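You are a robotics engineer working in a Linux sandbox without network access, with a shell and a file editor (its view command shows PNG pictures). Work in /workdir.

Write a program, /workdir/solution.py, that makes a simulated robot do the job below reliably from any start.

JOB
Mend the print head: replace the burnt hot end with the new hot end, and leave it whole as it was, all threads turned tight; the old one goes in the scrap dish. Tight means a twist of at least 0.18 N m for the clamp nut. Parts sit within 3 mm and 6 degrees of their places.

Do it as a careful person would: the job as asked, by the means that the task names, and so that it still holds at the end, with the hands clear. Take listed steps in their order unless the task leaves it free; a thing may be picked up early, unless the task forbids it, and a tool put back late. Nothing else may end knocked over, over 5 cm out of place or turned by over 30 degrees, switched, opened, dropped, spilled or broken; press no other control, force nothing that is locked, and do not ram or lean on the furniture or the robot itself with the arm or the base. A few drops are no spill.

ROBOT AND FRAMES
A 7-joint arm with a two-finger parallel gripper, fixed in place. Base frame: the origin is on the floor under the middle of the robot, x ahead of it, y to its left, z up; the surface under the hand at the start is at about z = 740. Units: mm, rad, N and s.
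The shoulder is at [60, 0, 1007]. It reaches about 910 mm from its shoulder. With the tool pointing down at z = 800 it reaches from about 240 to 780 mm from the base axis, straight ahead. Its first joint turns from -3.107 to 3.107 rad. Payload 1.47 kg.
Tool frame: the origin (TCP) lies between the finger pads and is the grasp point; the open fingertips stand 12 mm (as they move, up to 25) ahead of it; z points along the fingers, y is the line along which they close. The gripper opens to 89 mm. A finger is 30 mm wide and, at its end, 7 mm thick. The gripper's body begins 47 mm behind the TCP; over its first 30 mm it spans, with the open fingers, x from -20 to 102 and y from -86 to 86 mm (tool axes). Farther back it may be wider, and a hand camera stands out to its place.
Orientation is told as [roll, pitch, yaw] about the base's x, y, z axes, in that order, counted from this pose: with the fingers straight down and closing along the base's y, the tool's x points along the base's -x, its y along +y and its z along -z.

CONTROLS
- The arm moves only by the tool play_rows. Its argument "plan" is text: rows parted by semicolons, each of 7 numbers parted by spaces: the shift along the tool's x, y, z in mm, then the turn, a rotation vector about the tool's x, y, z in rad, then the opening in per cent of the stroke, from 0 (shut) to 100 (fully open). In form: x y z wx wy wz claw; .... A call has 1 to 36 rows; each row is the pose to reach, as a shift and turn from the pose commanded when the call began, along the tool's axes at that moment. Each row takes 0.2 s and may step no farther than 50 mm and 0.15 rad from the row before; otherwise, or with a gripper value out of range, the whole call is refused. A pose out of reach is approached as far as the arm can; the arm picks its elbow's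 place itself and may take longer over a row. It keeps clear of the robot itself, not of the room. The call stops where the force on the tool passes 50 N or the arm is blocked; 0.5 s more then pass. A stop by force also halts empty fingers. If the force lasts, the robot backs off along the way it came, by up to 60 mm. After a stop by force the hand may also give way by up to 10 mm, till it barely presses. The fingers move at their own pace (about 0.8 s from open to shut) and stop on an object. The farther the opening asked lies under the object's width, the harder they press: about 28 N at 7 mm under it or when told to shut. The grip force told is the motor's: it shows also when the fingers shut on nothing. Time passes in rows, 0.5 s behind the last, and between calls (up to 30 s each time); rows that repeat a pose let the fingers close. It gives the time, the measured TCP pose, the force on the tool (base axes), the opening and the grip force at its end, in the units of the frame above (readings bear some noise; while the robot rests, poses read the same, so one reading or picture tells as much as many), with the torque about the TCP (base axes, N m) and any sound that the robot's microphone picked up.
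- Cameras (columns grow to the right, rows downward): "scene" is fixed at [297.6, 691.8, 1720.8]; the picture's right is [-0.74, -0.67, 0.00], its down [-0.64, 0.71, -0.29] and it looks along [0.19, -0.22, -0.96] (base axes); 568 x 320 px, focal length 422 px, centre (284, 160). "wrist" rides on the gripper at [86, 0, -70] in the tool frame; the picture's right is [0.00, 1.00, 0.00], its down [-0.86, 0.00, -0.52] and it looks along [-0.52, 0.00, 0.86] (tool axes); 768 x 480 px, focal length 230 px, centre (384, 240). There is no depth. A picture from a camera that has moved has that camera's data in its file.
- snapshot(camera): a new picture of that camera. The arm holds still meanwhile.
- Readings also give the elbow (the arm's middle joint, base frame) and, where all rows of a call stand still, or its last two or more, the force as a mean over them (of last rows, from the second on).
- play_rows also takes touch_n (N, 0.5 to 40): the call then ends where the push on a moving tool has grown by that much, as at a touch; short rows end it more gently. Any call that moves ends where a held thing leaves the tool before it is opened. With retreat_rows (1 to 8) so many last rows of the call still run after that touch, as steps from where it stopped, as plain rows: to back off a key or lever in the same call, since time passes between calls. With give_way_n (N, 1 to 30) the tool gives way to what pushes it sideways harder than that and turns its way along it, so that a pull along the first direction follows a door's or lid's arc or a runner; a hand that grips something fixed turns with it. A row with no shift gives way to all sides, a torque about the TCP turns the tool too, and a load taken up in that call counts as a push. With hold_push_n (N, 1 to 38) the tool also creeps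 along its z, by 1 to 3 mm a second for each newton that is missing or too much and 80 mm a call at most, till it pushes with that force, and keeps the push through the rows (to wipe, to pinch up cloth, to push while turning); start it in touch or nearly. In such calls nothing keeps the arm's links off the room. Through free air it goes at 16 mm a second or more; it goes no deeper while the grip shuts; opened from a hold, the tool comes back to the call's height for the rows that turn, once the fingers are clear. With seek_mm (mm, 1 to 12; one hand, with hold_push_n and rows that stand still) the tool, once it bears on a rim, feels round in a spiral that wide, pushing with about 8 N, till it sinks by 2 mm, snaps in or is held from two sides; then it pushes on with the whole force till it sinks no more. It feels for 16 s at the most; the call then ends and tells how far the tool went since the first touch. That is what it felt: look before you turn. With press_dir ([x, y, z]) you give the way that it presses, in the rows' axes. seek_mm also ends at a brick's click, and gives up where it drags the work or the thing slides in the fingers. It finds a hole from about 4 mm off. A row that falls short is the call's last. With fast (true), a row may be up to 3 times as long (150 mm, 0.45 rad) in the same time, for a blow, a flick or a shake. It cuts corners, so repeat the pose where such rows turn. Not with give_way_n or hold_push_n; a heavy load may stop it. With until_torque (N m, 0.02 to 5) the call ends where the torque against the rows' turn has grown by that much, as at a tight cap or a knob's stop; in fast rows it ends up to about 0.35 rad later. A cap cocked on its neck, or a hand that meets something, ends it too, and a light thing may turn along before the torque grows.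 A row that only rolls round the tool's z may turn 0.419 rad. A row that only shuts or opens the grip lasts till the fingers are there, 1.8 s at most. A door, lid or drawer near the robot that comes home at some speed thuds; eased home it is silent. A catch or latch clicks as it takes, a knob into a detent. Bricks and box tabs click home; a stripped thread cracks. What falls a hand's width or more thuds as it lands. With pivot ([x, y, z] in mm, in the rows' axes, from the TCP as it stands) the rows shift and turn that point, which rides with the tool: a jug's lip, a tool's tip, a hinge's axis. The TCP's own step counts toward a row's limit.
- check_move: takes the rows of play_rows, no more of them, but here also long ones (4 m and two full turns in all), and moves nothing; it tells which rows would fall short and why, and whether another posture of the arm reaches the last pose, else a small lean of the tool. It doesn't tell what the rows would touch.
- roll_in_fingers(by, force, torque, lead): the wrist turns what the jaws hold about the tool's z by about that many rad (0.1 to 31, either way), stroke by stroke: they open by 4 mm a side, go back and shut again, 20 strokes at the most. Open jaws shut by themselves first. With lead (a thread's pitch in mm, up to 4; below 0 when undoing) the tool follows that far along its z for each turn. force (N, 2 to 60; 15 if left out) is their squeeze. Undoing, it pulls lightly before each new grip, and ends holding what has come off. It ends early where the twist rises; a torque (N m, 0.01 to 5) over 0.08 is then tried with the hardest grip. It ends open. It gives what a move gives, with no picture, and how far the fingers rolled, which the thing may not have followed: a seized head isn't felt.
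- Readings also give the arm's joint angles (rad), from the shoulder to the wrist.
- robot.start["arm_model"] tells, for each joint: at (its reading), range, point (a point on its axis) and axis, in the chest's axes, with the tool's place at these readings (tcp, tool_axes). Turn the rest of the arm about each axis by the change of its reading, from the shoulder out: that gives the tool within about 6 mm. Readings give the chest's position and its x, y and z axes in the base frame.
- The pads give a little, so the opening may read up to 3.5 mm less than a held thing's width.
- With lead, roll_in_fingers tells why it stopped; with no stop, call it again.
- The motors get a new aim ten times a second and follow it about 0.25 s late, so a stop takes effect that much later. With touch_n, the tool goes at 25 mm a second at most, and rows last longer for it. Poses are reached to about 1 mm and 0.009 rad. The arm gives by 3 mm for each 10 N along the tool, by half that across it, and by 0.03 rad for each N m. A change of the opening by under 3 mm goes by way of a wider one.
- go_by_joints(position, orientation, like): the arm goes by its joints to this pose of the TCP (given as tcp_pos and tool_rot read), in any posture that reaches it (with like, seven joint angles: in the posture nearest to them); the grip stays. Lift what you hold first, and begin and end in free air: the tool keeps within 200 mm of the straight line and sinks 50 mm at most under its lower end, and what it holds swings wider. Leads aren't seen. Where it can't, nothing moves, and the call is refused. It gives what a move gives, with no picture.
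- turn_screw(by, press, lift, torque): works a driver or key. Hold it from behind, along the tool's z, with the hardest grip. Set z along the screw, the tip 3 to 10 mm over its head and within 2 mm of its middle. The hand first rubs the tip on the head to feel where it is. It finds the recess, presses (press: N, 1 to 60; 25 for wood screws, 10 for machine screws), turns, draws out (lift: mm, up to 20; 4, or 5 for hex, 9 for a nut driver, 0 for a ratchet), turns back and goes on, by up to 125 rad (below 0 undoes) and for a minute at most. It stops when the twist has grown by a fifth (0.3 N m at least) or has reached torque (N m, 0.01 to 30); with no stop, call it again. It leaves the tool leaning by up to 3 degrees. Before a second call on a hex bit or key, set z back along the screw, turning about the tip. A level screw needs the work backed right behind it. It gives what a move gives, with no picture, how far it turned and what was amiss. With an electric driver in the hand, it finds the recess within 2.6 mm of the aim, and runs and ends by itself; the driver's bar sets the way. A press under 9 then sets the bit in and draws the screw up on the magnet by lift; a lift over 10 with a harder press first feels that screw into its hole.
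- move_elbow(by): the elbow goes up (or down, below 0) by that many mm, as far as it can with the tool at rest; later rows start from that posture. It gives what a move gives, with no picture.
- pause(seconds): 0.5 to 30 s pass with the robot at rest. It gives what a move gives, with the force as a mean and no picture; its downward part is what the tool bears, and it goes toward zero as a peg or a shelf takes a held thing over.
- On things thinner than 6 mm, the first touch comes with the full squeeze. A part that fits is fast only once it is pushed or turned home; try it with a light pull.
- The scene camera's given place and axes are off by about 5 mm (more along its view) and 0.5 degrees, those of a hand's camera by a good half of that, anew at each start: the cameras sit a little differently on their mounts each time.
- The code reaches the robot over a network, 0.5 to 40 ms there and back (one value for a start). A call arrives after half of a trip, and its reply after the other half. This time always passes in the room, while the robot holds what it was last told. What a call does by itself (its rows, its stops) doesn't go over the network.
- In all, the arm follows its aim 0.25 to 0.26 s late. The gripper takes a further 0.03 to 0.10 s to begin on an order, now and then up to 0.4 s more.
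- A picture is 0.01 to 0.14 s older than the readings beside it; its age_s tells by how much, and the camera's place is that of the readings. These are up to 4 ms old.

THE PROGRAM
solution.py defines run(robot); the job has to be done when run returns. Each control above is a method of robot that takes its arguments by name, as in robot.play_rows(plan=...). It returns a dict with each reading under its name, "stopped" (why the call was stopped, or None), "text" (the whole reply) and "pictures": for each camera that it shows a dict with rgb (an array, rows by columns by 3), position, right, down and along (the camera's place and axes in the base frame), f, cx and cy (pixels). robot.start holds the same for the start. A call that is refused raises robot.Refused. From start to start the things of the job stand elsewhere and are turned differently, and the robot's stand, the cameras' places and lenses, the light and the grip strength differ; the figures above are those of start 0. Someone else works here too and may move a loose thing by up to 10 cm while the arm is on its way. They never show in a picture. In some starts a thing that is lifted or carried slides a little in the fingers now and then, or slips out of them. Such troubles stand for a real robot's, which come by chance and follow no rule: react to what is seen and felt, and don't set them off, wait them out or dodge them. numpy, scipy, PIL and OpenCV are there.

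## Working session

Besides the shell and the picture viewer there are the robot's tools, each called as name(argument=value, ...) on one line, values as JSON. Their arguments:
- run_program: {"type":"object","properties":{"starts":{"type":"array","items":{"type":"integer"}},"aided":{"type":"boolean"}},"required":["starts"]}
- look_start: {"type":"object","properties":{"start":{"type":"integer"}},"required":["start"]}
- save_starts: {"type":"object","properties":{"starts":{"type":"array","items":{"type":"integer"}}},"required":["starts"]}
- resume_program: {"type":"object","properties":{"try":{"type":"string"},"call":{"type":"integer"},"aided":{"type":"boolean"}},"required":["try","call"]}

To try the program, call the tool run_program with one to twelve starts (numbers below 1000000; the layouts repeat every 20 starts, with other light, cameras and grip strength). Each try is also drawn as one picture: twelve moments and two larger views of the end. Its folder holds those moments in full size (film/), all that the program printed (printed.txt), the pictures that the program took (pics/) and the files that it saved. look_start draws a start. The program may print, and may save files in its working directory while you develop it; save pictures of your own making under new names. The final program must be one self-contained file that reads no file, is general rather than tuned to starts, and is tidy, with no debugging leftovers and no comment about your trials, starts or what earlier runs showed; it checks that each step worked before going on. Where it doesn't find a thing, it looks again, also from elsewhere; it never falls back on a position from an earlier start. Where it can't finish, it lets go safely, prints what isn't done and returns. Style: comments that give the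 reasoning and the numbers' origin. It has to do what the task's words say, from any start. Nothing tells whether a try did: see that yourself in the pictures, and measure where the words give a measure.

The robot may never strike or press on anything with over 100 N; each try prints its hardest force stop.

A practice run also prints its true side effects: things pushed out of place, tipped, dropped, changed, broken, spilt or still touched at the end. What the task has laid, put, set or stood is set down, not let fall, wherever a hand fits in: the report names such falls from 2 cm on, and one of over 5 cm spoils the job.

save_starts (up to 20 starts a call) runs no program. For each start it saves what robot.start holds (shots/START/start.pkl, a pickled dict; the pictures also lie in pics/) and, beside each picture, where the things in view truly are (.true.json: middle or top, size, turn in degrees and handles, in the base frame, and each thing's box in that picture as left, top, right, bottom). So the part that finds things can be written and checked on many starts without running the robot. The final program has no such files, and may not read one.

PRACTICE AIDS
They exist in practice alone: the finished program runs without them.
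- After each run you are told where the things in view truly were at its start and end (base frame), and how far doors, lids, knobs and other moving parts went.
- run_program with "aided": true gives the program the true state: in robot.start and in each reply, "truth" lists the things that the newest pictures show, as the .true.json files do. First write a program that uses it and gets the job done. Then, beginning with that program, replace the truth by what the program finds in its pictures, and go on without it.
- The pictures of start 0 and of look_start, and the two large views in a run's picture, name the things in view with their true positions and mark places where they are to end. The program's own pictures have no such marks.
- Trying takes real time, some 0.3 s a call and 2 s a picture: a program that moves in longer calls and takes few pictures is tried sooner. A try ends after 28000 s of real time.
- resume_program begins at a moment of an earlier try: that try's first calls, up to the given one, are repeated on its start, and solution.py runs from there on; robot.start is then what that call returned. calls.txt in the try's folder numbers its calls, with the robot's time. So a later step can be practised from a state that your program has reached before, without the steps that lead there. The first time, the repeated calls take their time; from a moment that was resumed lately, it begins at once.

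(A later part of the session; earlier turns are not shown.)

View /tmp/m.png

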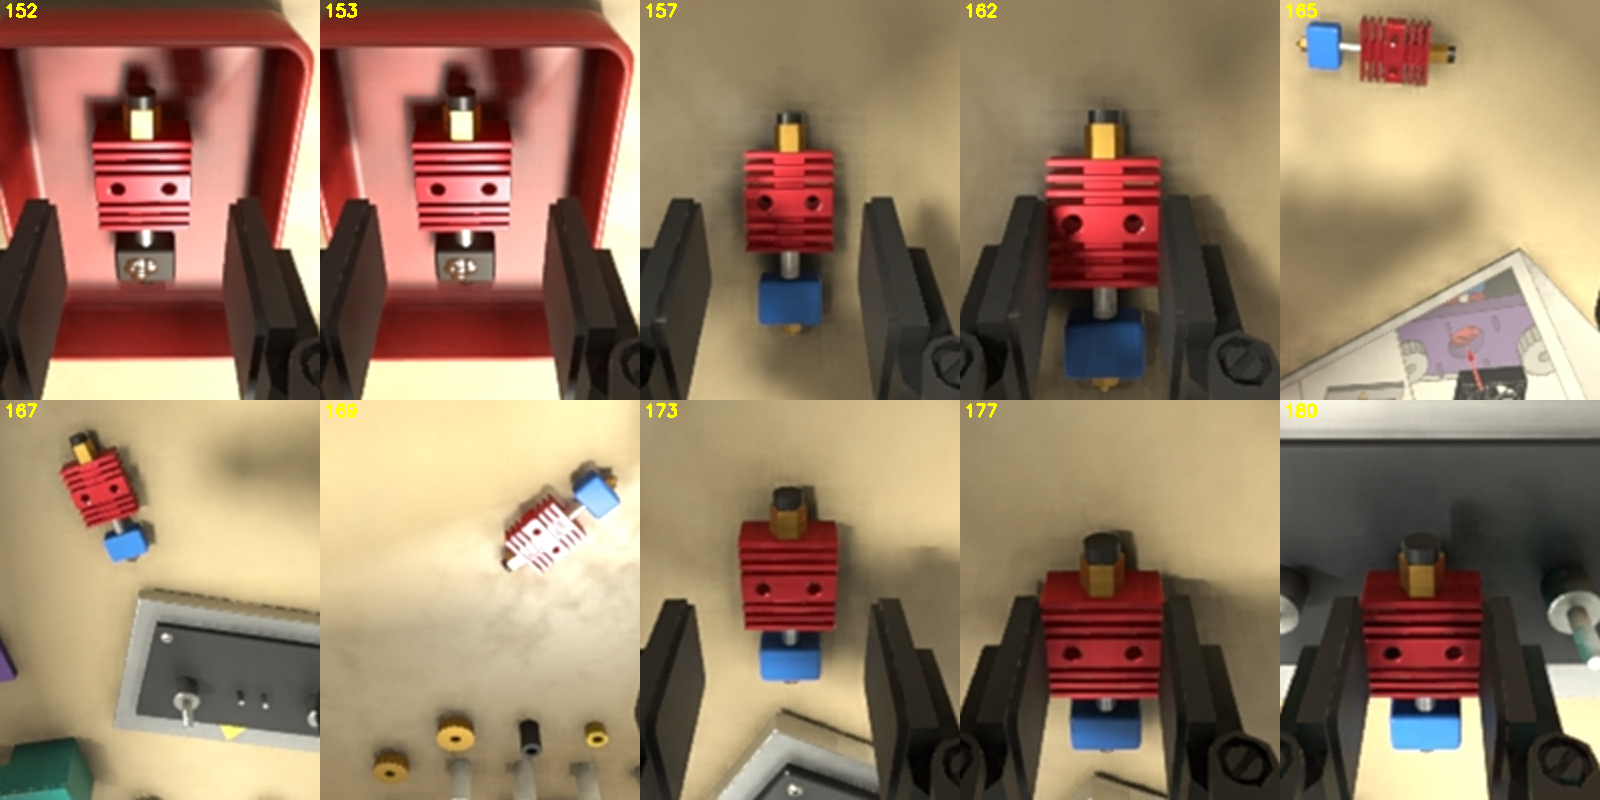

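```bash
cd /workdir; ls; ls src dev; wc -l src/*; cat src/f_scene.py
```

```text
__pycache__
dev
pics
runs
shots
solution.py
src
start0
tl.py
dev:
build.sh
e1.py
e2.py
e3.py
e4.py
e5.py
e6.py
e7.py
ed.py
final.py
geo.py
hooks.py
lib.py
m1.py
mont.py
mount1.npy
nuts.py
ny.py
p1.py
p2.py
p3.py
r1.py
s1.py
slips.py
t1.py
t10.py
t11.py
t2.py
t3.py
t4.py
t5.py
t6.py
t7.py
t8.py
t9.py
util.py
x0.py
x1.py
x2.py
x3.py
x4.py
y1.py
y2.py
y3.py
y4.py
y5.py
y6.py
z1.py
z2.py
z3.py
z4.py
z5.py

src:
a_head.py
b_models.py
c_parts.py
d_vision.py
e_hand.py
f_scene.py
g_plan.py
h_job.py
   92 src/a_head.py
  101 src/b_models.py
   42 src/c_parts.py
  286 src/d_vision.py
  228 src/e_hand.py
  497 src/f_scene.py
  155 src/g_plan.py
  353 src/h_job.py
 1754 total

# ------------------------------------------------------------------- the scene

TABLE_Z = 740.0  # from the robot's description
CARRY = 34.0  # a carried part's height over bare table: it clears the dish, wherever that has been put
LOOKOUT = 320.0  # clear of the leaflets, which stand 265 high
SURE = 0.5  # the share of its edges that a thing must show to count as seen
LEDGES = (0, 12, 20, 32, 44)  # heights at which a fallen part may lie: table, base, plate, hot end, bar
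SHAKES = [*np.diag([6, 6, 8, 0.5, 0.5, 0.4]), *-np.diag([6, 6, 8, 0.5, 0.5, 0.4]),
          *np.outer([1, 2, 3], [0, 0, 0, 0, 0, math.pi / 2])]
FLIPS = math.pi * np.eye(6)[3:5]
THREAD = 5.8  # a nut's height over its seat where the thread begins, at 1 mm a turn
TWIST = 0.36  # N m: twice the 0.18 asked, since a turn ends on a peak of the twist, not on its mean


class Thing:
    """Something to be found. It looks the same again after turning by `period` (0: it is round)."""

    def __init__(self, name, model, period, marks=()):
        self.name, self.model, self.period, self.marks = name, model, period, marks
        self.corners = np.vstack([prism.corners for prism in model])
        self.centre, self.size = model[0].corners.mean(0), round(np.abs(self.corners[:, :2]).max())
        self.pose = None  # where it was last seen
        self.fitted = False

    def turned_like(self, pose, other):
        """Of the poses that look the same as this one, the one whose turn is nearest to the other's."""
        if other is None or pose[2, 2] < 0.5:
            return pose
        turn = yaw_of(other) - yaw_of(pose)
        return pose @ flat(yaw=turn - (wrap(turn, self.period) if self.period else 0))


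class Hold:
    """A way to take a part: the fingers close over `width` along the y axis of `pose`, in the part's frame.

    The pads can bear as far as `length` along x and `height` along z, but for a `gap`: that is
    so wide either way of the middle, and reaches up to that z.
    """

    def __init__(self, pose, width, length, height, gap=(0, 0)):
        self.pose, self.width, self.sizes = pose, width, 2 * np.array([length, width / 2, height])
        self.steps = max(1.5, length / 16), max(1.5, height / 8)
        face, self.tips = (self.spots(length + more, height + more) for more in (0, 15))
        self.face = face[(np.abs(face[:, 0]) >= gap[0]) | (face[:, 2] > gap[1])]

    def spots(self, *halves):
        xs, zs = (step * np.arange(-(half // step), half // step + 1)
                  for half, step in zip(halves, self.steps))
        return lattice(xs, 0, zs)

    def cover(self, axes):
        """How well (0 to 1) a pad with these axes covers the face, for each spot of its tip in `tips`."""
        x, _, z = ((self.face - self.tips[:, None]) @ axes).transpose(2, 0, 1)
        area = ((np.abs(x) < 14) & (z < -0.5) & (z > -34)).sum(1) * np.prod(self.steps)
        whole = len(self.face) * np.prod(self.steps)
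        # A pad's corner 7.5 deep is the least that holds; a strip of 30 by 13 is ample.
        return np.where(area < min(0.4 * whole, 55), 0, np.minimum(area / min(0.7 * whole, 400), 1))


class Part(Thing):
    """A part of the head.

    holds: the ways to take it, the one for fitting first. seat: its pose in the
    stand's frame. entry: its height over the seat where it first meets its pins.
    tip: the fingertips' height over its foot in fitting. room: the radius of
    table that it and the fingers need.
    """

    def __init__(self, name, model, period, holds, seat, entry, tip, room, marks=()):
        super().__init__(name, model, period, marks)
        self.holds, self.seat, self.entry, self.tip, self.room = holds, seat, entry, tip, room
        self.width, self.fitted = holds[0].width, True
        self.misses = 0  # grips that failed since it was last set down

    def underside(self, pose):
        """The direction in its own frame that would point down once it had settled from this pose."""
        down = -pose[2, :3]
        if not self.period and abs(down[2]) < 0.7:
            return down * [1, 1, 0] / math.hypot(*down[:2])
        return np.sign(down) * np.eye(3)[np.abs(down).argmax()]

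    def spins(self, pose):
        """Turns about its own axis that leave it looking the same, up to half a turn."""
        if self.period:
            return np.arange(0, 3.1, self.period)
        return math.atan2(pose[2, 1], pose[2, 0]) + np.arange(0, 3.1, math.pi / 6)  # the level diameter first

    def turns_to_go(self, down):
        """How many quarter turns in the fingers bring it upright from lying on this side."""
        if abs(down[2]) > 0.7:
            return 0 if down[2] < 0 else 2
        return 1 if abs(down[0]) > 0.7 or self.period < 2 else 2  # a long part must go by way of its end

    def settled(self, pose, down=None):
        """The pose, turned the least way till this direction points down, and set on the table."""
        down = self.underside(pose) if down is None else down
        pose = about(apply(pose, self.centre), turning(pose[:3, :3] @ down, -UP)) @ pose
        return raised(pose, TABLE_Z - apply(pose, self.corners)[:, 2].min())

    def near(self, pose, other, within):
        corners = self.model[0].corners
        return np.linalg.norm(apply(pose, corners) - apply(other, corners), axis=1).max() < within


class Scene:
    """What is known of the things on the table, and the ways of looking for them."""

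    def __init__(self, robot):
        self.robot, self.hand = robot, Hand(robot)
        half = math.pi
        self.stand, self.dish = Thing('stand', STAND, 2 * half), Thing('scrap dish', DISH, half)
        rolled = nudge([0, 0, 0, half / 2, 0, 0])  # to close on top and bottom
        # The cowl is hollow and has a notch in either side. It must rise 36 to clear the nuts inside it.
        holds = [Hold(flat(z=21), 56, 63, 21, (16, 0)), Hold(flat(z=21) @ rolled, 42, 63, 28, (40, 28))]
        self.cowl = Part('cowl', COWL, half, holds, flat(z=18), 36, 16, 82, GRILLE)
        self.fan = Part('fan', FAN, half / 2, [Hold(flat(z=5), 40, 20, 5)], flat(z=40), 8, 2, 50)
        # A nut is 9 thick at its rim and 14 at its boss.
        holds = [Hold(flat(z=9.4), 26, 2, 4.6), Hold(flat(z=8.2) @ rolled, 11.5, 10, 10)]
        self.nuts = [Part(f'{name} nut', NUT, 0, holds, flat(x, z=40), 11, 3, 42, BOSS)
                     for name, x in (('first', -STUD_X), ('second', STUD_X))]
        holds = [Hold(flat(z=4), 46, 58, 4), Hold(flat(z=4) @ rolled, 8, 58, 23, (36, 23))]
        self.bar = Part('clamp bar', BAR, half, holds, flat(z=32), 19, 2, 76)
        # A hot end is taken by its heat sink, or from nozzle to tube's end.
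        # With the fingertips any lower than 7.5, the knuckles would meet the studs.
        holds = [Hold(flat(z=7, yaw=-half / 2), 30, 17, 7), Hold(flat(0, -10, 7), 79, 2, 2)]
        self.burnt, self.new = (Part(f'{name} hot end', model, 2 * half, holds, flat(z=18), 9, 7.5, 65)
                                for name, model in (('burnt', BURNT_HOT_END), ('new', NEW_HOT_END)))
        self.new.fitted = False
        self.things = [self.stand, self.dish, self.cowl, self.fan, *self.nuts, self.bar, self.burnt, self.new]
        self.held = None  # the part in the fingers,
        self.grasp = None  # its pose in the tool's frame,
        self.pinched = None  # the opening that it leaves,
        self.down = None  # and the side on which that grip can set it down
        self.grid = self.free = None  # a map of the bare table round the stand

    def place_of(self, thing):
        if thing is self.held:
            return self.hand.pose @ self.grasp
        return self.stand.pose @ thing.seat if thing.fitted and self.stand.pose is not None else thing.pose

    def others(self, thing):
        """All else whose place is known, as things that may hide it or be in the way."""
        return [(other.model, self.place_of(other)) for other in self.things
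                if other is not thing and self.place_of(other) is not None]

    def footprints(self, margin, but=None):
        """Which points of the map lie under a known thing, or within a margin of it."""
        return Relief(self.others(but), self.grid, margin).heights[::CELL, ::CELL] > TABLE_Z

    def unknown(self, least):
        """Where the map shows neither table nor a known thing, in patches of at least that radius."""
        return ndimage.binary_opening(~(self.free | self.footprints(18)), iterations=least // CELL)

    def distances(self, point):
        return np.linalg.norm(self.grid[..., :2] - point[:2], axis=-1)

    def relief(self, part, margin, least=0.0):
        """All that is in this part's way.

        What is unknown may be a spare pillar, 34 high; but a wide patch near the robot is the table's end.
        """
        unknown = self.unknown(8) & ~(self.unknown(32) & (self.distances(self.hand.shoulder) < 430))
        return Relief(self.others(part), self.grid, margin,
                      np.where(ndimage.binary_opening(unknown, iterations=2), 40, least))

    def leaflets(self):
        """A relief of where a leaflet may stand: any wide unknown patch."""
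        return Relief([], self.grid, 10, LOOKOUT * self.unknown(32))

    def rests(self, part):
        """Whether the part lies on the table, on whichever side."""
        return not part.fitted and part.near(part.pose, part.settled(part.pose), 1)

    def on_table(self, part):
        """Whether it lies there the right way up."""
        return self.rests(part) and part.pose[2, 2] > 0.9

    def crowded(self, part):
        """Whether something stands in the room that the part and the fingers need."""
        return self.footprints(0, but=part)[self.distances(part.pose[:, 3]) < part.room].any()

    def in_dish(self, part):
        """Whether the part is down in the dish, which is 114 by 74 inside."""
        x, y, z = apply(inverse(self.dish.pose) @ self.place_of(part), part.model[0].corners).T
        return np.abs(x).max() < 60 and np.abs(y).max() < 40 and z.min() < 9

    # ------------------------------------------------------------------ moving

    def check_hold(self):
        if self.held and self.hand.opening < self.pinched - 6:
            part = self.held
            part.pose, self.held = self.place_of(part), None
            raise Mishap(f'the {part.name} slipped out of the fingers')

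    def feel(self, target, step=5.0, touch=4.0):
        """Go straight to the target, ready to stop; true if something was touched on the way."""
        stopped = self.hand.go(target, step, touch_n=touch)['stopped']
        self.check_hold()
        return bool(stopped)

    def low_path(self, target):
        """Poses that take the held part to above the target, just over all that is in its way.

        So a part that slips falls too little to tumble or to roll off.
        """
        hand, part = self.hand, self.held
        relief = self.relief(part, 14, CARRY - 8)
        hull = lattice(*np.linspace(part.corners.min(0), part.corners.max(0), 9).T)
        points = np.vstack([apply(self.grasp, hull), hand_points(self.pinched, self.pinched)])
        path = [hand.aim, *hand.route(hand.aim, target, 15)]
        spare = 20 if part is self.cowl else 8  # the cowl can sink 12 in the fingers and still be held
        least = [pose[2, 3] + spare - relief.clearance(apply(pose, points)) for pose in path]
        least[0], least[-1] = max(least[0], hand.aim[2, 3]), max(least[-1], target[2, 3])
        rows = np.arange(len(path))
        # The arm cuts corners: so each height holds a row longer either way, and then slopes by 12 a row.
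        levels = (least - 12 * np.maximum(np.abs(rows[:, None] - rows) - 1, 0)).max(1)
        path = [hand.pulled_in(raised(pose, level - pose[2, 3])) for pose, level in zip(path, levels)]
        return hand.line(hand.aim, path[0], 15) + path + path[-1:]

    def flight_level(self):
        """The empty hand's height in flight: 50 over the head (60 high) or a part that stands on end."""
        tops = [apply(pose, model[0].corners)[:, 2].max() for model, pose in self.others(self.held)]
        return max([TABLE_Z + 60, *tops]) + 50

    def fly(self, target, opening=None):
        """Go up, across and down to a pose in free air."""
        hand, target, points = self.hand, self.hand.pulled_in(target), hand_points(20, 20)
        # An upright hand reaches 25 under the TCP; a leaning one may hang lower.
        sag = max(-(points @ pose[2, :3]).min() for pose in (hand.aim, target))
        level = self.flight_level() + max(0, sag - 25)
        if hand.flipped() or hand.contorted() and not self.held:
            hand.elbow_up(TABLE_Z + LOOKOUT)
        if (gap(hand.aim, target) > 12 or turn_between(hand.aim, target) > 0.2
                or opening not in (None, hand.asked)):
            reply = hand.follow(self.low_path(target)) if self.held else hand.fly(target, level, opening)
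            self.check_hold()
            if reply['stopped'] or hand.flipped():
                raise Mishap(f'the arm did not arrive: {reply["stopped"] or "its wrist has flipped"}')
        if np.linalg.norm(target[:3, 3] - hand.aim[:3, 3]) < 1.5:
            return
        if target[2, 3] > min(level - 10, hand.aim[2, 3]):
            hand.go(target, 35)
            self.check_hold()
        elif self.feel(target):
            raise Mishap('something is in the way', self.stand, self.dish)

    def look_from(self, pose, opening=FULL_OPEN):
        self.fly(pose, None if self.held else opening)
        return self.hand.look()

    # ---------------------------------------------------------- the first look

    def survey(self):
        """Find the head, true up the hand camera on it, map the table, and find the loose things."""
        hand = self.hand
        view = View(self.robot.start['pictures']['wrist'], hand.mount, hand.pose, hand.opening)
        hand.elbow_up(TABLE_Z + LOOKOUT)
        # The room is not known yet, so the hand looks round by turning on the spot.
        for wrist_angle in (-1.57, 0, 1.57, 2.7) * 2:
            scene = View(self.robot.snapshot(camera='scene')['pictures']['scene'])
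            for view in (view, scene):
                head = self.spot_stand(view, view.pose, 650)
                if head is not None and self.study_head(head):
                    return
            view = self.look_from(hand.upright([*hand.aim[:2, 3], TABLE_Z + LOOKOUT], wrist_angle))
        raise Stuck('the print head is nowhere to be seen')

    def lookouts(self):
        """High poses that see all the table twice over. They keep near the stand, away from any wall."""
        for aside, wrist_angles in ((100, (-2.4, -0.8, 0.8, 2.4)), (-150, (1.57, 0, -1.57))):
            for wrist_angle in wrist_angles:
                yield self.hand.upright(self.stand.pose[:3, 3] + LOOKOUT * UP, wrist_angle) @ flat(aside)

    def stand_model(self):
        return HEAD if self.cowl.fitted else OPEN_HEAD if self.bar.fitted else STAND

    def spot_stand(self, view, centre, half):
        """The stand's likeliest pose in one view, going by its topmost big part; None if there is none."""
        model, best, most = self.stand_model(), None, 0.35
        for guess in candidates([view], model[:1], TABLE_Z, centre[:2, 3], half, math.pi, count=4):
            for turn in (0, math.pi):
                pose = fit([view], model, guess @ flat(yaw=turn), reaches=(6, 4, 3, 2))
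                share, count = agreement([view], model, pose)
                # Nobody turns it round: once known, it keeps its front.
                facing = self.stand.pose is None or pose[:2, 0] @ self.stand.pose[:2, 0] > 0
                if share > most and count > 60 and facing:
                    best, most = pose, share
        return best

    def study_head(self, head):
        """Look at the head from all round. False if it isn't there or moves meanwhile."""
        hand, views = self.hand, []
        # Two views from high up, 150 to either side: a drawing on the leaflet can't pass in both.
        # Then three close ones. Turns, shifts and heights together tell the camera's mount.
        for height, wrist_angle, aside in ((LOOKOUT, -1.57, 150), (LOOKOUT, 1.57, 150), (130, 1.57, 0),
                                           (130, 0.0, -30), (130, -1.57, 30)):
            view = self.look_from(hand.upright(head[:3, 3] + height * UP, wrist_angle) @ flat(aside))
            fits = [fit([view], HEAD, head @ flat(yaw=turn), (30, 30, 5, 0, 0, 1), (12, 8, 5, 3, 2, 2))
                    for turn in ((0,) if len(views) > 2 else (0, math.pi))]
            seen = max(fits, key=lambda pose: agreement([view], HEAD, pose, within=1.5)[0])
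            if agreement([view], HEAD, seen, within=1.5)[0] < 0.45 or gap(seen, head) > 25:
                return False
            head = laid(seen, TABLE_Z)
            views.append(view)
        head = fit(views, HEAD, head, reaches=(10, 8, 5, 3, 2, 2), calibrate=True)
        if min(agreement([view], HEAD, head)[0] for view in views) < 0.4:
            return False
        hand.mount = inverse(views[0].told) @ views[0].pose
        self.stand.pose = head
        self.grid = level_grid(head[:2, 3], 440, CELL, TABLE_Z)
        self.free = np.zeros(self.grid.shape[:2], bool)
        for view in views[:2]:
            self.map_table(view)
        for thing in (self.dish, self.new):
            if not any(self.pick_out(view, thing, head) for view in views[:2]):
                self.search(thing)
        return True

    def map_table(self, view):
        """Enter what this view shows of the table; the ring round the stand tells what table looks like."""
        distance = self.distances(self.stand.pose[:, 3])
        ring = (distance > 105) & (distance < 150)
        bare, seen = bare_table(view, self.grid, ring, self.others(None))
        if seen[ring].mean() > 0.3:
            self.free[seen] = bare[seen]

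    def bare_share(self, pose, inner, outer):
        """How much of a ring round this pose is bare table."""
        distance = self.distances(pose[:, 3])
        ring = (distance >= inner) & (distance < outer)
        return self.free[ring].mean() if ring.any() else 0.0

    # ---------------------------------------------------------- finding things

    def measure(self, view, thing, spread=ON_TABLE, least=SURE):
        """The thing's pose near its supposed place, or None if the view doesn't show it there."""
        others, guess, best = self.others(thing), self.place_of(thing), None
        for x, y in ((0, 0), (5, 0), (-5, 0), (0, 5), (0, -5)):  # ribs and fins can trap a fit
            shifted = frame(guess[:3, :3] @ [x, y, 0] * [1, 1, 0]) @ guess
            pose = fit([view], thing.model, shifted, spread, others=others)
            share, count = agreement([view], thing.model, pose, others)
            if share > least and count >= 12:
                best, least = pose, share
            if least > 0.8:
                break
        return best

    def remeasure(self, view, thing):
        """Take a loose thing's pose from this view. Returns how far it has moved; inf if it isn't there."""
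        pose = self.measure(view, thing)
        if pose is None:
            return math.inf
        shift, thing.pose = gap(pose, thing.pose), pose
        return shift

    def guesses(self, views, thing, centre, half, levels, count):
        """Likely poses of the thing round a centre: level ones and, if it may have fallen, those on edge."""
        ways = [(thing.model, thing.period, np.eye(4))]
        if isinstance(thing, Part) and thing.pose is not None:
            for down in np.eye(3)[:1 + (thing.period > 2)]:  # a nut or the fan has only one kind of edge
                pose = raised(thing.settled(frame(-thing.centre), down), -TABLE_Z)
                x, y, z = apply(pose, thing.model[0].corners).max(0)
                top = z if thing.period else 0.8 * z  # a wheel's bulk lies under its crest
                if np.ptp(thing.corners @ down) < 2.4 * 2 * max(x, y):  # too slender to land on end otherwise
                    ways.append(([Prism(centred(2 * x, 2 * y), 0, top, thing.model[0].tone)], math.pi, pose))
        others = self.others(thing)
        support = Relief(others, self.grid, thing.size)
        return [guess @ pose for model, period, pose in ways for level in levels for guess in candidates(
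            views, model, TABLE_Z + level, centre[:2, 3], half, period, others, count, support)]

    def best_match(self, views, thing, guesses, spread):
        """The pose that fits best of those reached from the guesses, or None."""
        others, fits = self.others(thing), []
        twins = [pose for model, pose in others if np.array_equal(model[0].outline, thing.model[0].outline)]
        # The spare nuts lie where the first look showed no table.
        spares = self.relief(thing, 0) if thing in self.nuts else None
        support = Relief(others, self.grid, thing.size)

        def weigh(guess):
            pose = fit(views, thing.model, guess, spread, (10, 6, 4, 3, 2, 2), others)
            share, count = agreement(views, thing.model, pose, others, lenders=others)
            marked, marks = agreement(views, thing.marks, pose, [*others, (thing.model, pose)])
            taken = any(np.linalg.norm(pose[:3, 3] - twin[:3, 3]) < 12 for twin in twins)
            corners = apply(pose, thing.corners)
            absurd = (corners[:, 2].min() < TABLE_Z - 8 or support.clearance(corners) > 10
                      or spares and spares.clearance(apply(pose, [thing.centre])) < -20)
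            # By number as well as share, each beyond what clutter gives; the faint marks get less.
            score = count * (share - 0.4) + marks * (marked - 0.3)
            if spread is ANY_WAY:  # where the outline is the same either way up, the likelier way wins
                score *= 1 + 0.1 * thing.near(pose, thing.settled(pose), 3) + 0.04 * (pose[2, 2] > 0)
            if not taken and not absurd:
                fits.append((score, share, pose))
                fits.sort(key=lambda entry: -entry[0])

        def vary(leaders, moves):
            unlike = [pose for i, (_, _, pose) in enumerate(fits)
                      if not any(thing.near(pose, better, 3) for _, _, better in fits[:i])]
            for pose in unlike[:leaders]:
                for move in moves:
                    weigh(pose @ about(thing.centre, nudge(move)))

        for guess in guesses:
            weigh(guess)
        # A fallen part may lie aslant, or with a patch on a like colour, or the other way up.
        for leaders in (4, 2, 1) if spread is ANY_WAY else ():
            if fits and fits[0][1] < 0.75:
                vary(leaders, SHAKES)
            vary(leaders, FLIPS)
        for score, share, pose in fits:
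            if share > SURE and score > 4 * len(views):
                return thing.turned_like(pose, self.place_of(thing))  # so it goes back the way round it was
        return None

    def pick_out(self, view, thing, centre):
        """Seek the thing on the table in one view from afar; true if it is found."""
        if thing is self.stand:
            pose = self.spot_stand(view, thing.pose, 200)
        else:
            # The leaflet's drawings have no table round them.
            guesses = [guess for guess in self.guesses([view], thing, centre, 440, [0], 8)
                       if self.bare_share(guess, thing.size + 10, thing.size + 40) > 0.25]
            pose = self.best_match([view], thing, guesses, ON_TABLE)
        if pose is not None:
            thing.pose, thing.fitted = pose, False
        return pose is not None

    def look_round(self, thing):
        """Seek the thing from three sides of its supposed place; true if it is found.

        Glare or a finger spoils only one of the views, and together they tell
        how high and how aslant a fallen part lies.
        """
        hand, centre = self.hand, self.place_of(thing)
        # From the far side the camera stays nearly overhead, away from the leaflet.
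        sides = sorted(((-2.0, 30), (0.0, -20), (2.0, 30)), reverse=hand.wrist > 0)
        over = [*apply(centre, thing.centre)[:2], self.flight_level() + 40]
        views = [self.look_from(hand.upright(over, angle) @ flat(aside)) for angle, aside in sides]
        model = self.stand_model()
        stand = fit(views, model, self.stand.pose)
        if agreement(views, model, stand)[0] < 0.8:
            spotted = (self.spot_stand(view, self.stand.pose, 200) for view in views)
            stand = max([stand, *(fit(views, model, pose) for pose in spotted if pose is not None)],
                        key=lambda pose: agreement(views, model, pose)[0])
        share, count = agreement(views, model, stand)
        if share > SURE and count > 150:
            self.stand.pose = stand
        if thing is self.stand:
            return share > SURE
        loose = thing is not self.dish
        count = 6 if thing in self.nuts else 3  # posts, the twin and the spares all look like a nut
        guesses = self.guesses(views, thing, centre, 170, LEDGES if loose else [0], count)
        if loose:
            seat = self.stand.pose @ thing.seat
            guesses += [centre, seat, raised(seat, thing.entry)]
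        pose = self.best_match(views, thing, guesses, ANY_WAY if loose else ON_TABLE)
        if pose is not None:
            thing.pose = pose
            if loose:
                self.sort_out(thing)
        return pose is not None

    def sort_out(self, part):
        """Tell from a part's pose whether it is in its seat or rests on the table; else it lies astray."""
        pose, seat = part.pose, self.stand.pose @ part.seat
        if part in (self.burnt, self.new) and pose[2, 2] < 0:  # a hot end's two faces are alike
            pose = pose @ about(part.centre, nudge([0, 0, 0, 0, math.pi, 0]))
        if part in self.nuts:  # it may sit anywhere along the thread
            seat = raised(seat, np.clip(pose[2, 3] - seat[2, 3], 0, THREAD))
        part.fitted = part.near(part.turned_like(pose, seat), seat, 3.5)
        part.pose = part.settled(pose) if part.near(pose, part.settled(pose), 3.5) else pose

    def search(self, thing):
        """Find a thing that isn't where it should be: first round that place, then from all the lookouts."""
        if self.place_of(thing) is not None and self.look_round(thing):
            return
        for lookout in self.lookouts():
            view = self.look_from(lookout)
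            if thing.pose is None:  # later, fallen parts would get onto the map
                self.map_table(view)
            if self.pick_out(view, thing, view.pose) and self.look_round(thing):
                return
        raise Stuck(f'the {thing.name} is nowhere to be seen')

    def confirm(self, part):
        """See that a part just let go lies where it was put; else find out where it does."""
        view = self.hand.look()
        if part.fitted:
            self.remeasure(view, self.stand)
            seen = self.measure(view, part)
            there = seen is not None and gap(seen, self.place_of(part)) < 2
        else:
            there = self.remeasure(view, part) < 12
        if not there:
            self.search(part)
```

```bash
cd /workdir; cat src/a_head.py src/d_vision.py
```

```text
"""Swap the hot end of a print head.

The leaflet's order of assembly is hot end, clamp bar, two nuts, fan, cowl. The
program takes these off in reverse, lays them on free table, puts the burnt hot
end into the scrap dish and builds the head up again round the new one.

Every part is measured in the hand camera by fitting the edges of a small solid
model. Lengths are mm, angles rad, poses 4 x 4 matrices in the base frame.
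"""
import contextlib
import itertools
import math
import re
from collections import namedtuple

import cv2
import numpy as np
from scipy import ndimage
from scipy.spatial.transform import Rotation

# -------------------------------------------------------------------- geometry

UP = np.array([0.0, 0.0, 1.0])
TOOL_DOWN = np.diag([-1.0, 1.0, -1.0])  # the tool's axes at roll = pitch = yaw = 0


def wrap(angle, period=2 * math.pi):
    return (angle + period / 2) % period - period / 2


def frame(position=(0, 0, 0), rotation=np.eye(3)):
    pose = np.eye(4)
    pose[:3, :3], pose[:3, 3] = rotation, position
    return pose


def flat(x=0.0, y=0.0, z=0.0, yaw=0.0):
    """The pose of a thing that lies level."""
    c, s = math.cos(yaw), math.sin(yaw)
    return frame((x, y, z), [[c, -s, 0], [s, c, 0], [0, 0, 1]])


def nudge(delta):
    """A shift and a rotation vector as a pose."""
    return frame(delta[:3], Rotation.from_rotvec(delta[3:]).as_matrix())


def turning(a, b):
    """The least turn that takes the direction a to b, as a pose."""
    axis = np.cross(a, b)
    sine = np.linalg.norm(axis)
    return nudge([0, 0, 0, *axis * math.atan2(sine, np.dot(a, b)) / max(sine, 1e-9)])


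def about(point, motion):
    """The motion, done about this point instead of the origin."""
    return frame(point) @ motion @ inverse(frame(point))


def inverse(pose):
    return frame(-pose[:3, :3].T @ pose[:3, 3], pose[:3, :3].T)


def apply(pose, points):
    return np.asarray(points, float) @ pose[:3, :3].T + pose[:3, 3]


def yaw_of(pose):
    return math.atan2(pose[1, 0], pose[0, 0])


def tilt_of(pose):
    return math.acos(min(1.0, abs(pose[2, 2])))


def raised(pose, by):
    return flat(z=by) @ pose


def laid(pose, z):
    """The pose, laid level at that height."""
    return flat(*pose[:2, 3], z, yaw_of(pose))


def turn_between(a, b):
    return Rotation.from_matrix(a[:3, :3] @ b[:3, :3].T).magnitude()


def gap(a, b):
    """The level distance between two poses."""
    return float(np.linalg.norm(a[:2, 3] - b[:2, 3]))


# ---------------------------------------------------------------------- vision

def finger_reach(opening):
    """How far the fingertips stand ahead of the TCP: they swing on 55 mm links, 12 mm open, 25 at most."""
    return math.sqrt(54.8 ** 2 - (opening / 2 - 9.5) ** 2) - 29.7


def finger_blocks(opening):
    """Both fingers and their links in the tool frame, a little oversize, as things that hide."""
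    tip, inner = finger_reach(opening), opening / 2 - 1.2
    blocks = []
    for outer, z0, z1 in ((10, tip - 40, tip + 1.5), (16, tip - 70, tip - 20), (34, tip - 90, tip - 42)):
        for y0, y1 in ((inner, inner + outer), (-inner - outer, -inner)):
            blocks.append(Prism(oblong(-18, 18, y0, y1), z0, z1, None, step=100))
    return blocks


def lattice(xs, ys, zs):
    return np.stack(np.meshgrid(xs, ys, zs), -1).reshape(-1, 3).astype(float)


# Behind the gripper's body the wrist is a tube, which begins with a flange of 114, 88 behind the TCP.
WRIST = np.array([(x, y, z) for x, y in circle(56, n=12) for z in range(-88, -320, -25)])


def hand_points(width, opening):
    """Points on the hand's outside, in the tool frame, as the fingers close from the opening to the width."""
    ys = np.arange(width / 2 + 1.5, opening / 2 + 32, 2.5)
    finger = np.vstack([lattice(np.arange(-16, 17, 4), ys, 0), lattice([-16, 16], ys, [-10, -20])])
    # A finger is 7 thick at its tip, 15 from 20 mm back, and its link 33 from 42 back.
    finger[:, 2] += (finger_reach(width) - 20 * (finger[:, 1] > opening / 2 + 8)
                     - 22 * (finger[:, 1] > opening / 2 + 15))
    body = lattice(np.linspace(-23, 105, 12), np.linspace(-86, 86, 15), -45)  # as described, with a margin
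    return np.vstack([finger, finger * [1, -1, 1], body, WRIST])


class View:
    """A picture and its camera. `mount` corrects the told camera pose, in the camera's own axes."""

    def __init__(self, picture, mount=np.eye(4), tool=None, opening=None):
        self.rgb = np.asarray(picture['rgb'], np.float32)
        self.told = frame(picture['position'], Rotation.from_matrix(
            np.array([picture['right'], picture['down'], picture['along']]).T).as_matrix())
        self.pose = self.told @ mount
        self.f = picture['f']
        self.centre = np.array([picture['cx'], picture['cy']]) - 0.5  # as array indices
        self.tool = tool
        self.fingers = [] if tool is None else [(finger_blocks(opening), tool)]
        # The gripper's body fills the lowest eighth of the hand camera's picture.
        self.last_row = len(self.rgb) - 3 if tool is None else 0.87 * len(self.rgb)

    def project(self, points, pose=None):
        p = apply(inverse(self.pose if pose is None else pose), points)
        return self.centre + self.f * p[..., :2] / np.maximum(p[..., 2:], 1.0)

    def sees(self, points, others=()):
        """Which points are in the picture and hidden by neither the fingers nor the other things."""
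        px = self.project(points)
        seen = ((px > 2).all(1) & (px[:, 0] < self.rgb.shape[1] - 3) & (px[:, 1] < self.last_row))
        for model, pose in [*self.fingers, *others]:
            back = inverse(pose)
            local, eye = apply(back, points), apply(back, self.pose[:3, 3])
            for prism in model:
                if prism.solid:
                    seen &= ~prism.hides(local, eye)
        return seen

    def on_outline(self, points, things):
        """Which of these points in the picture lie within two pixels of the outline of one of the things."""
        lines = np.zeros(self.rgb.shape[:2], np.uint8)
        solids = [apply(pose, prism.corners) for model, pose in things for prism in model if prism.tone]
        for corners in solids:
            cv2.polylines(lines, [cv2.convexHull(self.project(corners).round().astype(np.int32))], True, 1, 3)
        columns, rows = self.project(points).round().astype(int).T
        return lines[rows, columns] > 0

    def colours(self, pixels):
        px = pixels.astype(np.float32)
        return cv2.remap(self.rgb, px[..., 0], px[..., 1], cv2.INTER_CUBIC,
                         borderMode=cv2.BORDER_REPLICATE).clip(0, 255)


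def match_edges(view, model, pose, reach, others=()):
    """Search across each visible model edge, `reach` pixels either way, for a step of its tone.

    Returns the model points, the picture's outward normals there, where along
    those the edges lie, and how far that is from the model (nan: none found).
    """
    eye = apply(inverse(pose), view.pose[:3, 3])
    steps = np.arange(-2 * reach - 4, 2 * reach + 5) * 0.5
    found = [(np.zeros((0, 3)), np.zeros((0, 2)), np.zeros(0), np.zeros(0))]
    for prism in model:
        if prism.tone is None:
            continue
        points, along, out = prism.edges(eye, pose[2, :3])
        seen = view.sees(apply(pose, points), [(model, pose), *others])
        if not seen.any():
            continue
        points, along, out = points[seen], along[seen], out[seen]
        px = view.project(apply(pose, points))
        tangent = view.project(apply(pose, points + 0.1 * along)) - px
        tangent /= np.linalg.norm(tangent, axis=1, keepdims=True) + 1e-9
        normal = tangent[:, ::-1] * [1, -1]
        normal *= np.sign(((view.project(apply(pose, points + 0.1 * out)) - px) * normal).sum(1))[:, None]
        line = px[:, None] + steps[:, None] * normal[:, None]
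        rgb = sum(view.colours(line + side * tangent[:, None]) for side in (-0.7, 0, 0.7)) / 3
        # The tone picks the edge; the plain colour slope places it, as blur doesn't shift that.
        slope = np.linalg.norm(rgb[:, 2:] - rgb[:, :-2], axis=2)
        before, peak, after = slope[:, 2:-4], slope[:, 3:-3], slope[:, 4:-2]
        tone = TONES[prism.tone](rgb)
        drop = tone[:, 1:-7] - tone[:, 7:-1]
        at = steps[4:-4]
        score = np.where((peak >= before) & (peak >= after) & (peak > 5) & (drop > 0.03),
                         np.minimum(drop, 0.25) * np.exp(-0.5 * (at / reach) ** 2), 0)
        rows, best = np.arange(len(px)), score.argmax(1)
        b, p, a = before[rows, best], peak[rows, best], after[rows, best]
        offset = at[best] + 0.25 * (a - b) / np.maximum(2 * p - a - b, 1e-6)
        offset[score[rows, best] <= 0] = np.nan
        found.append((points, normal, (px * normal).sum(1) + offset, offset))
    return [np.concatenate(column) for column in zip(*found)]


def agreement(views, model, pose, others=(), within=1.0, lenders=()):
    """The share of the visible model edges that the pictures show within a pixel, and their number.

    Edges that may as well be those of the `lenders` are left out.
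    """
    offset = np.zeros(0)
    for view in views:
        points, _, _, offsets = match_edges(view, model, pose, 2, others)
        offset = np.r_[offset, offsets[~view.on_outline(apply(pose, points), lenders)]]
    return float((np.abs(offset) < within).sum() / max(len(offset), 1)), len(offset)


# Spreads of x, y, z and the three turns in a fit, along level axes; 0 holds a value fixed.
ON_TABLE = (30, 30, 0, 0, 0, 1)
ANY_WAY = (30, 30, 30, 0.3, 0.3, 1)
# "Off by about 2.5 mm and 0.3 degrees", says the robot's description of the hand camera.
MOUNT_SPREAD = (3, 3, 3, 0.006, 0.006, 0.006)


def fit(views, model, pose, spread=ON_TABLE, reaches=(8, 5, 3, 2, 2), others=(), calibrate=False):
    """Move a model till its edges lie on those in the views; with calibrate, the camera mount too."""
    spread = np.r_[spread, MOUNT_SPREAD if calibrate else np.zeros(6)].astype(float)
    free = np.flatnonzero(spread)
    probe = np.tile([0.01, 0.01, 0.01, 1e-4, 1e-4, 1e-4], 2)
    x, level = np.zeros(12), laid(pose, pose[2, 3])

    def moved(x):
        return level @ nudge(x[:6]) @ inverse(level) @ pose

    for reach in reaches:
        if calibrate:
            for view in views:
                view.pose = view.told @ nudge(x[6:])
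        matches = []
        for view in views:
            points, normal, target, _ = match_edges(view, model, moved(x), reach, others)
            ok = np.isfinite(target)
            matches.append((view, points[ok], normal[ok], target[ok]))

        def misses(x):
            body, mount = moved(x), nudge(x[6:])
            return np.concatenate([
                (view.project(apply(body, points), view.told @ mount if calibrate else None)
                 * normal).sum(1) - target for view, points, normal, target in matches])

        miss = misses(x)
        if len(miss) < 6:
            break
        slopes = np.stack([(misses(x + probe[i] * np.eye(12)[i]) - miss) / probe[i] for i in free], 1)
        step = np.zeros(len(free))
        for width in np.geomspace(reach, max(0.5, reach / 5), 6):
            # Cauchy weights drop stray edges; neighbours err alike, so each counts as one pixel of noise.
            weight = 1 / (1 + ((miss + slopes @ step) / width) ** 2) ** 2
            step = -np.linalg.solve(slopes.T @ (slopes * weight[:, None]) + np.diag(spread[free] ** -2),
                                    slopes.T @ (weight * miss) + x[free] / spread[free] ** 2)
        x[free] += step
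    if calibrate:
        for view in views:
            view.pose = view.told @ nudge(x[6:])
    return moved(x)


CELL = 4  # mm to a cell of the table's map


def level_grid(centre, half, cell, z):
    """Points on the level z round a centre, as rows (y) by columns (x)."""
    ticks = np.arange(-half, half + cell / 2, cell)
    x, y = np.meshgrid(centre[0] + ticks, centre[1] + ticks)
    return np.stack([x, y, np.full_like(x, z)], -1)


def from_above(view, grid, others=()):
    """The picture's colours at a grid's points, and which of the points are seen."""
    coarse = grid[::3, ::3]
    seen = view.sees(coarse.reshape(-1, 3), others).reshape(coarse.shape[:2])
    seen = seen.repeat(3, 0).repeat(3, 1)[:grid.shape[0], :grid.shape[1]]
    return view.colours(view.project(grid)), ndimage.binary_erosion(seen, iterations=2)


def candidates(views, model, z, centre, half, period, others=(), count=5, support=None):
    """Likely level poses of a model with its foot at z: where its patches stand out in their tones.

    With a relief as support, only where that comes up to the foot.
    """
    size = max(np.ptp(prism.outline, axis=0).max() for prism in model if prism.tone)
    cell = max(1.5, size / 50, half / 200)
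    grid = level_grid(centre, half, cell, z + model[0].top)
    rgb, shown = map(np.array, zip(*(from_above(view, grid, others) for view in views)))
    seen = shown.any(0)
    if not seen.any():
        return []
    tones = {}
    for name in {prism.tone for prism in model if prism.tone}:
        # In the mean of several views, only what lies at this very level stays sharp.
        tone = (TONES[name](rgb) * shown).sum(0) / np.maximum(shown.sum(0), 1)
        tones[name] = np.where(seen, tone, np.median(tone[seen])).astype(np.float32)
    n = int((max(np.abs(prism.outline).max() for prism in model if prism.tone) * 1.3 + 10) / cell)
    yaws = np.arange(0, period, 0.2) if period else [0.0]
    scores = np.zeros((len(yaws), *seen.shape), np.float32)
    for score, yaw in zip(scores, yaws):
        for prism in model:
            if prism.tone is None or np.ptp(prism.outline, axis=0).max() < 4 * cell:
                continue
            inside = np.zeros((2 * n + 1, 2 * n + 1), np.uint8)
            corners = prism.outline @ flat(yaw=yaw)[:2, :2].T / cell + n
            cv2.fillConvexPoly(inside, np.round(corners * 16).astype(np.int32), 1, shift=4)
            band = ndimage.binary_dilation(inside, iterations=max(2, round(size / 8 / cell))) & (inside == 0)
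            kernel = (inside / inside.sum() - band / band.sum()).astype(np.float32)
            # The root makes all the patches count, so that one garish patch alone can't win.
            score += np.sqrt(np.maximum(cv2.filter2D(tones[prism.tone], -1, kernel), 0))
    if support:
        seen &= support.clearance(grid[..., None, :]) < model[0].top + 6
    best = np.where(seen, scores.max(0), 0)
    poses = []
    while len(poses) < count and best.max() > 0:
        row, column = np.unravel_index(best.argmax(), best.shape)
        poses.append(flat(*grid[row, column, :2], z, yaws[scores[:, row, column].argmax()]))
        best[np.linalg.norm(grid - grid[row, column], axis=-1) < size / 2] = 0
    return poses


def bare_table(view, grid, seeds, others):
    """Which grid points the view shows as bare table, and which it sees at all.

    Shade and glare change the table's colour gradually, while things and the
    table's own rim have sharp edges: so it is the smooth region round the seeds.
    """
    rgb = cv2.GaussianBlur(view.rgb, (0, 0), 1.2)
    log = np.log(rgb + 40)
    slope = np.hypot(*np.gradient(log, axis=(0, 1))).max(-1)
    painted = np.max([TONES[name](rgb) - least for name, least in
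                      (('teal', 0.03), ('purple', 0.03), ('red', 0.2), ('blue', 0.03))], 0) > 0
    rough = ndimage.binary_dilation((slope > 0.028) | painted | (rgb.max(-1) < 45))
    px = view.project(grid).astype(np.float32)
    seen = from_above(view, grid, others)[1]
    smooth = seen & (cv2.remap(rough.astype(np.float32), px[..., 0], px[..., 1], cv2.INTER_LINEAR) < 0.1)
    # Narrow necks are cut, lest the region leak through a weak stretch of an edge.
    labels, _ = ndimage.label(ndimage.binary_opening(smooth, iterations=4))
    votes = np.bincount(labels[seeds], minlength=2)
    votes[0] = 0
    return np.isin(labels, np.flatnonzero(votes > 0.3 * votes.max())), seen


class Relief:
    """How high things stand over a map's grid, on a 1 mm raster, each made wider by a margin."""

    def __init__(self, things, grid, margin, floor=0.0):
        self.origin = grid[0, 0, :2]
        ground = (grid[..., 2] + floor).astype(np.float32).repeat(CELL, 0).repeat(CELL, 1)
        heights = np.zeros_like(ground)
        solids = [apply(pose, prism.corners) for model, pose in things for prism in model if prism.solid]
        for corners in sorted(solids, key=lambda corners: corners[:, 2].max()):
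            cv2.fillConvexPoly(heights, cv2.convexHull(self.cells(corners)), corners[:, 2].max())
        self.heights = ndimage.maximum_filter(np.maximum(heights, ground), 2 * margin + 1)

    def cells(self, points):
        return np.round(points[..., :2] - self.origin).astype(np.int32)

    def clearance(self, points):
        """The least height over the relief of a set of points, or of each of several sets."""
        cells = self.cells(points).clip(0, len(self.heights) - 1)
        return (points[..., 2] - self.heights[cells[..., 1], cells[..., 0]]).min(-1)
```

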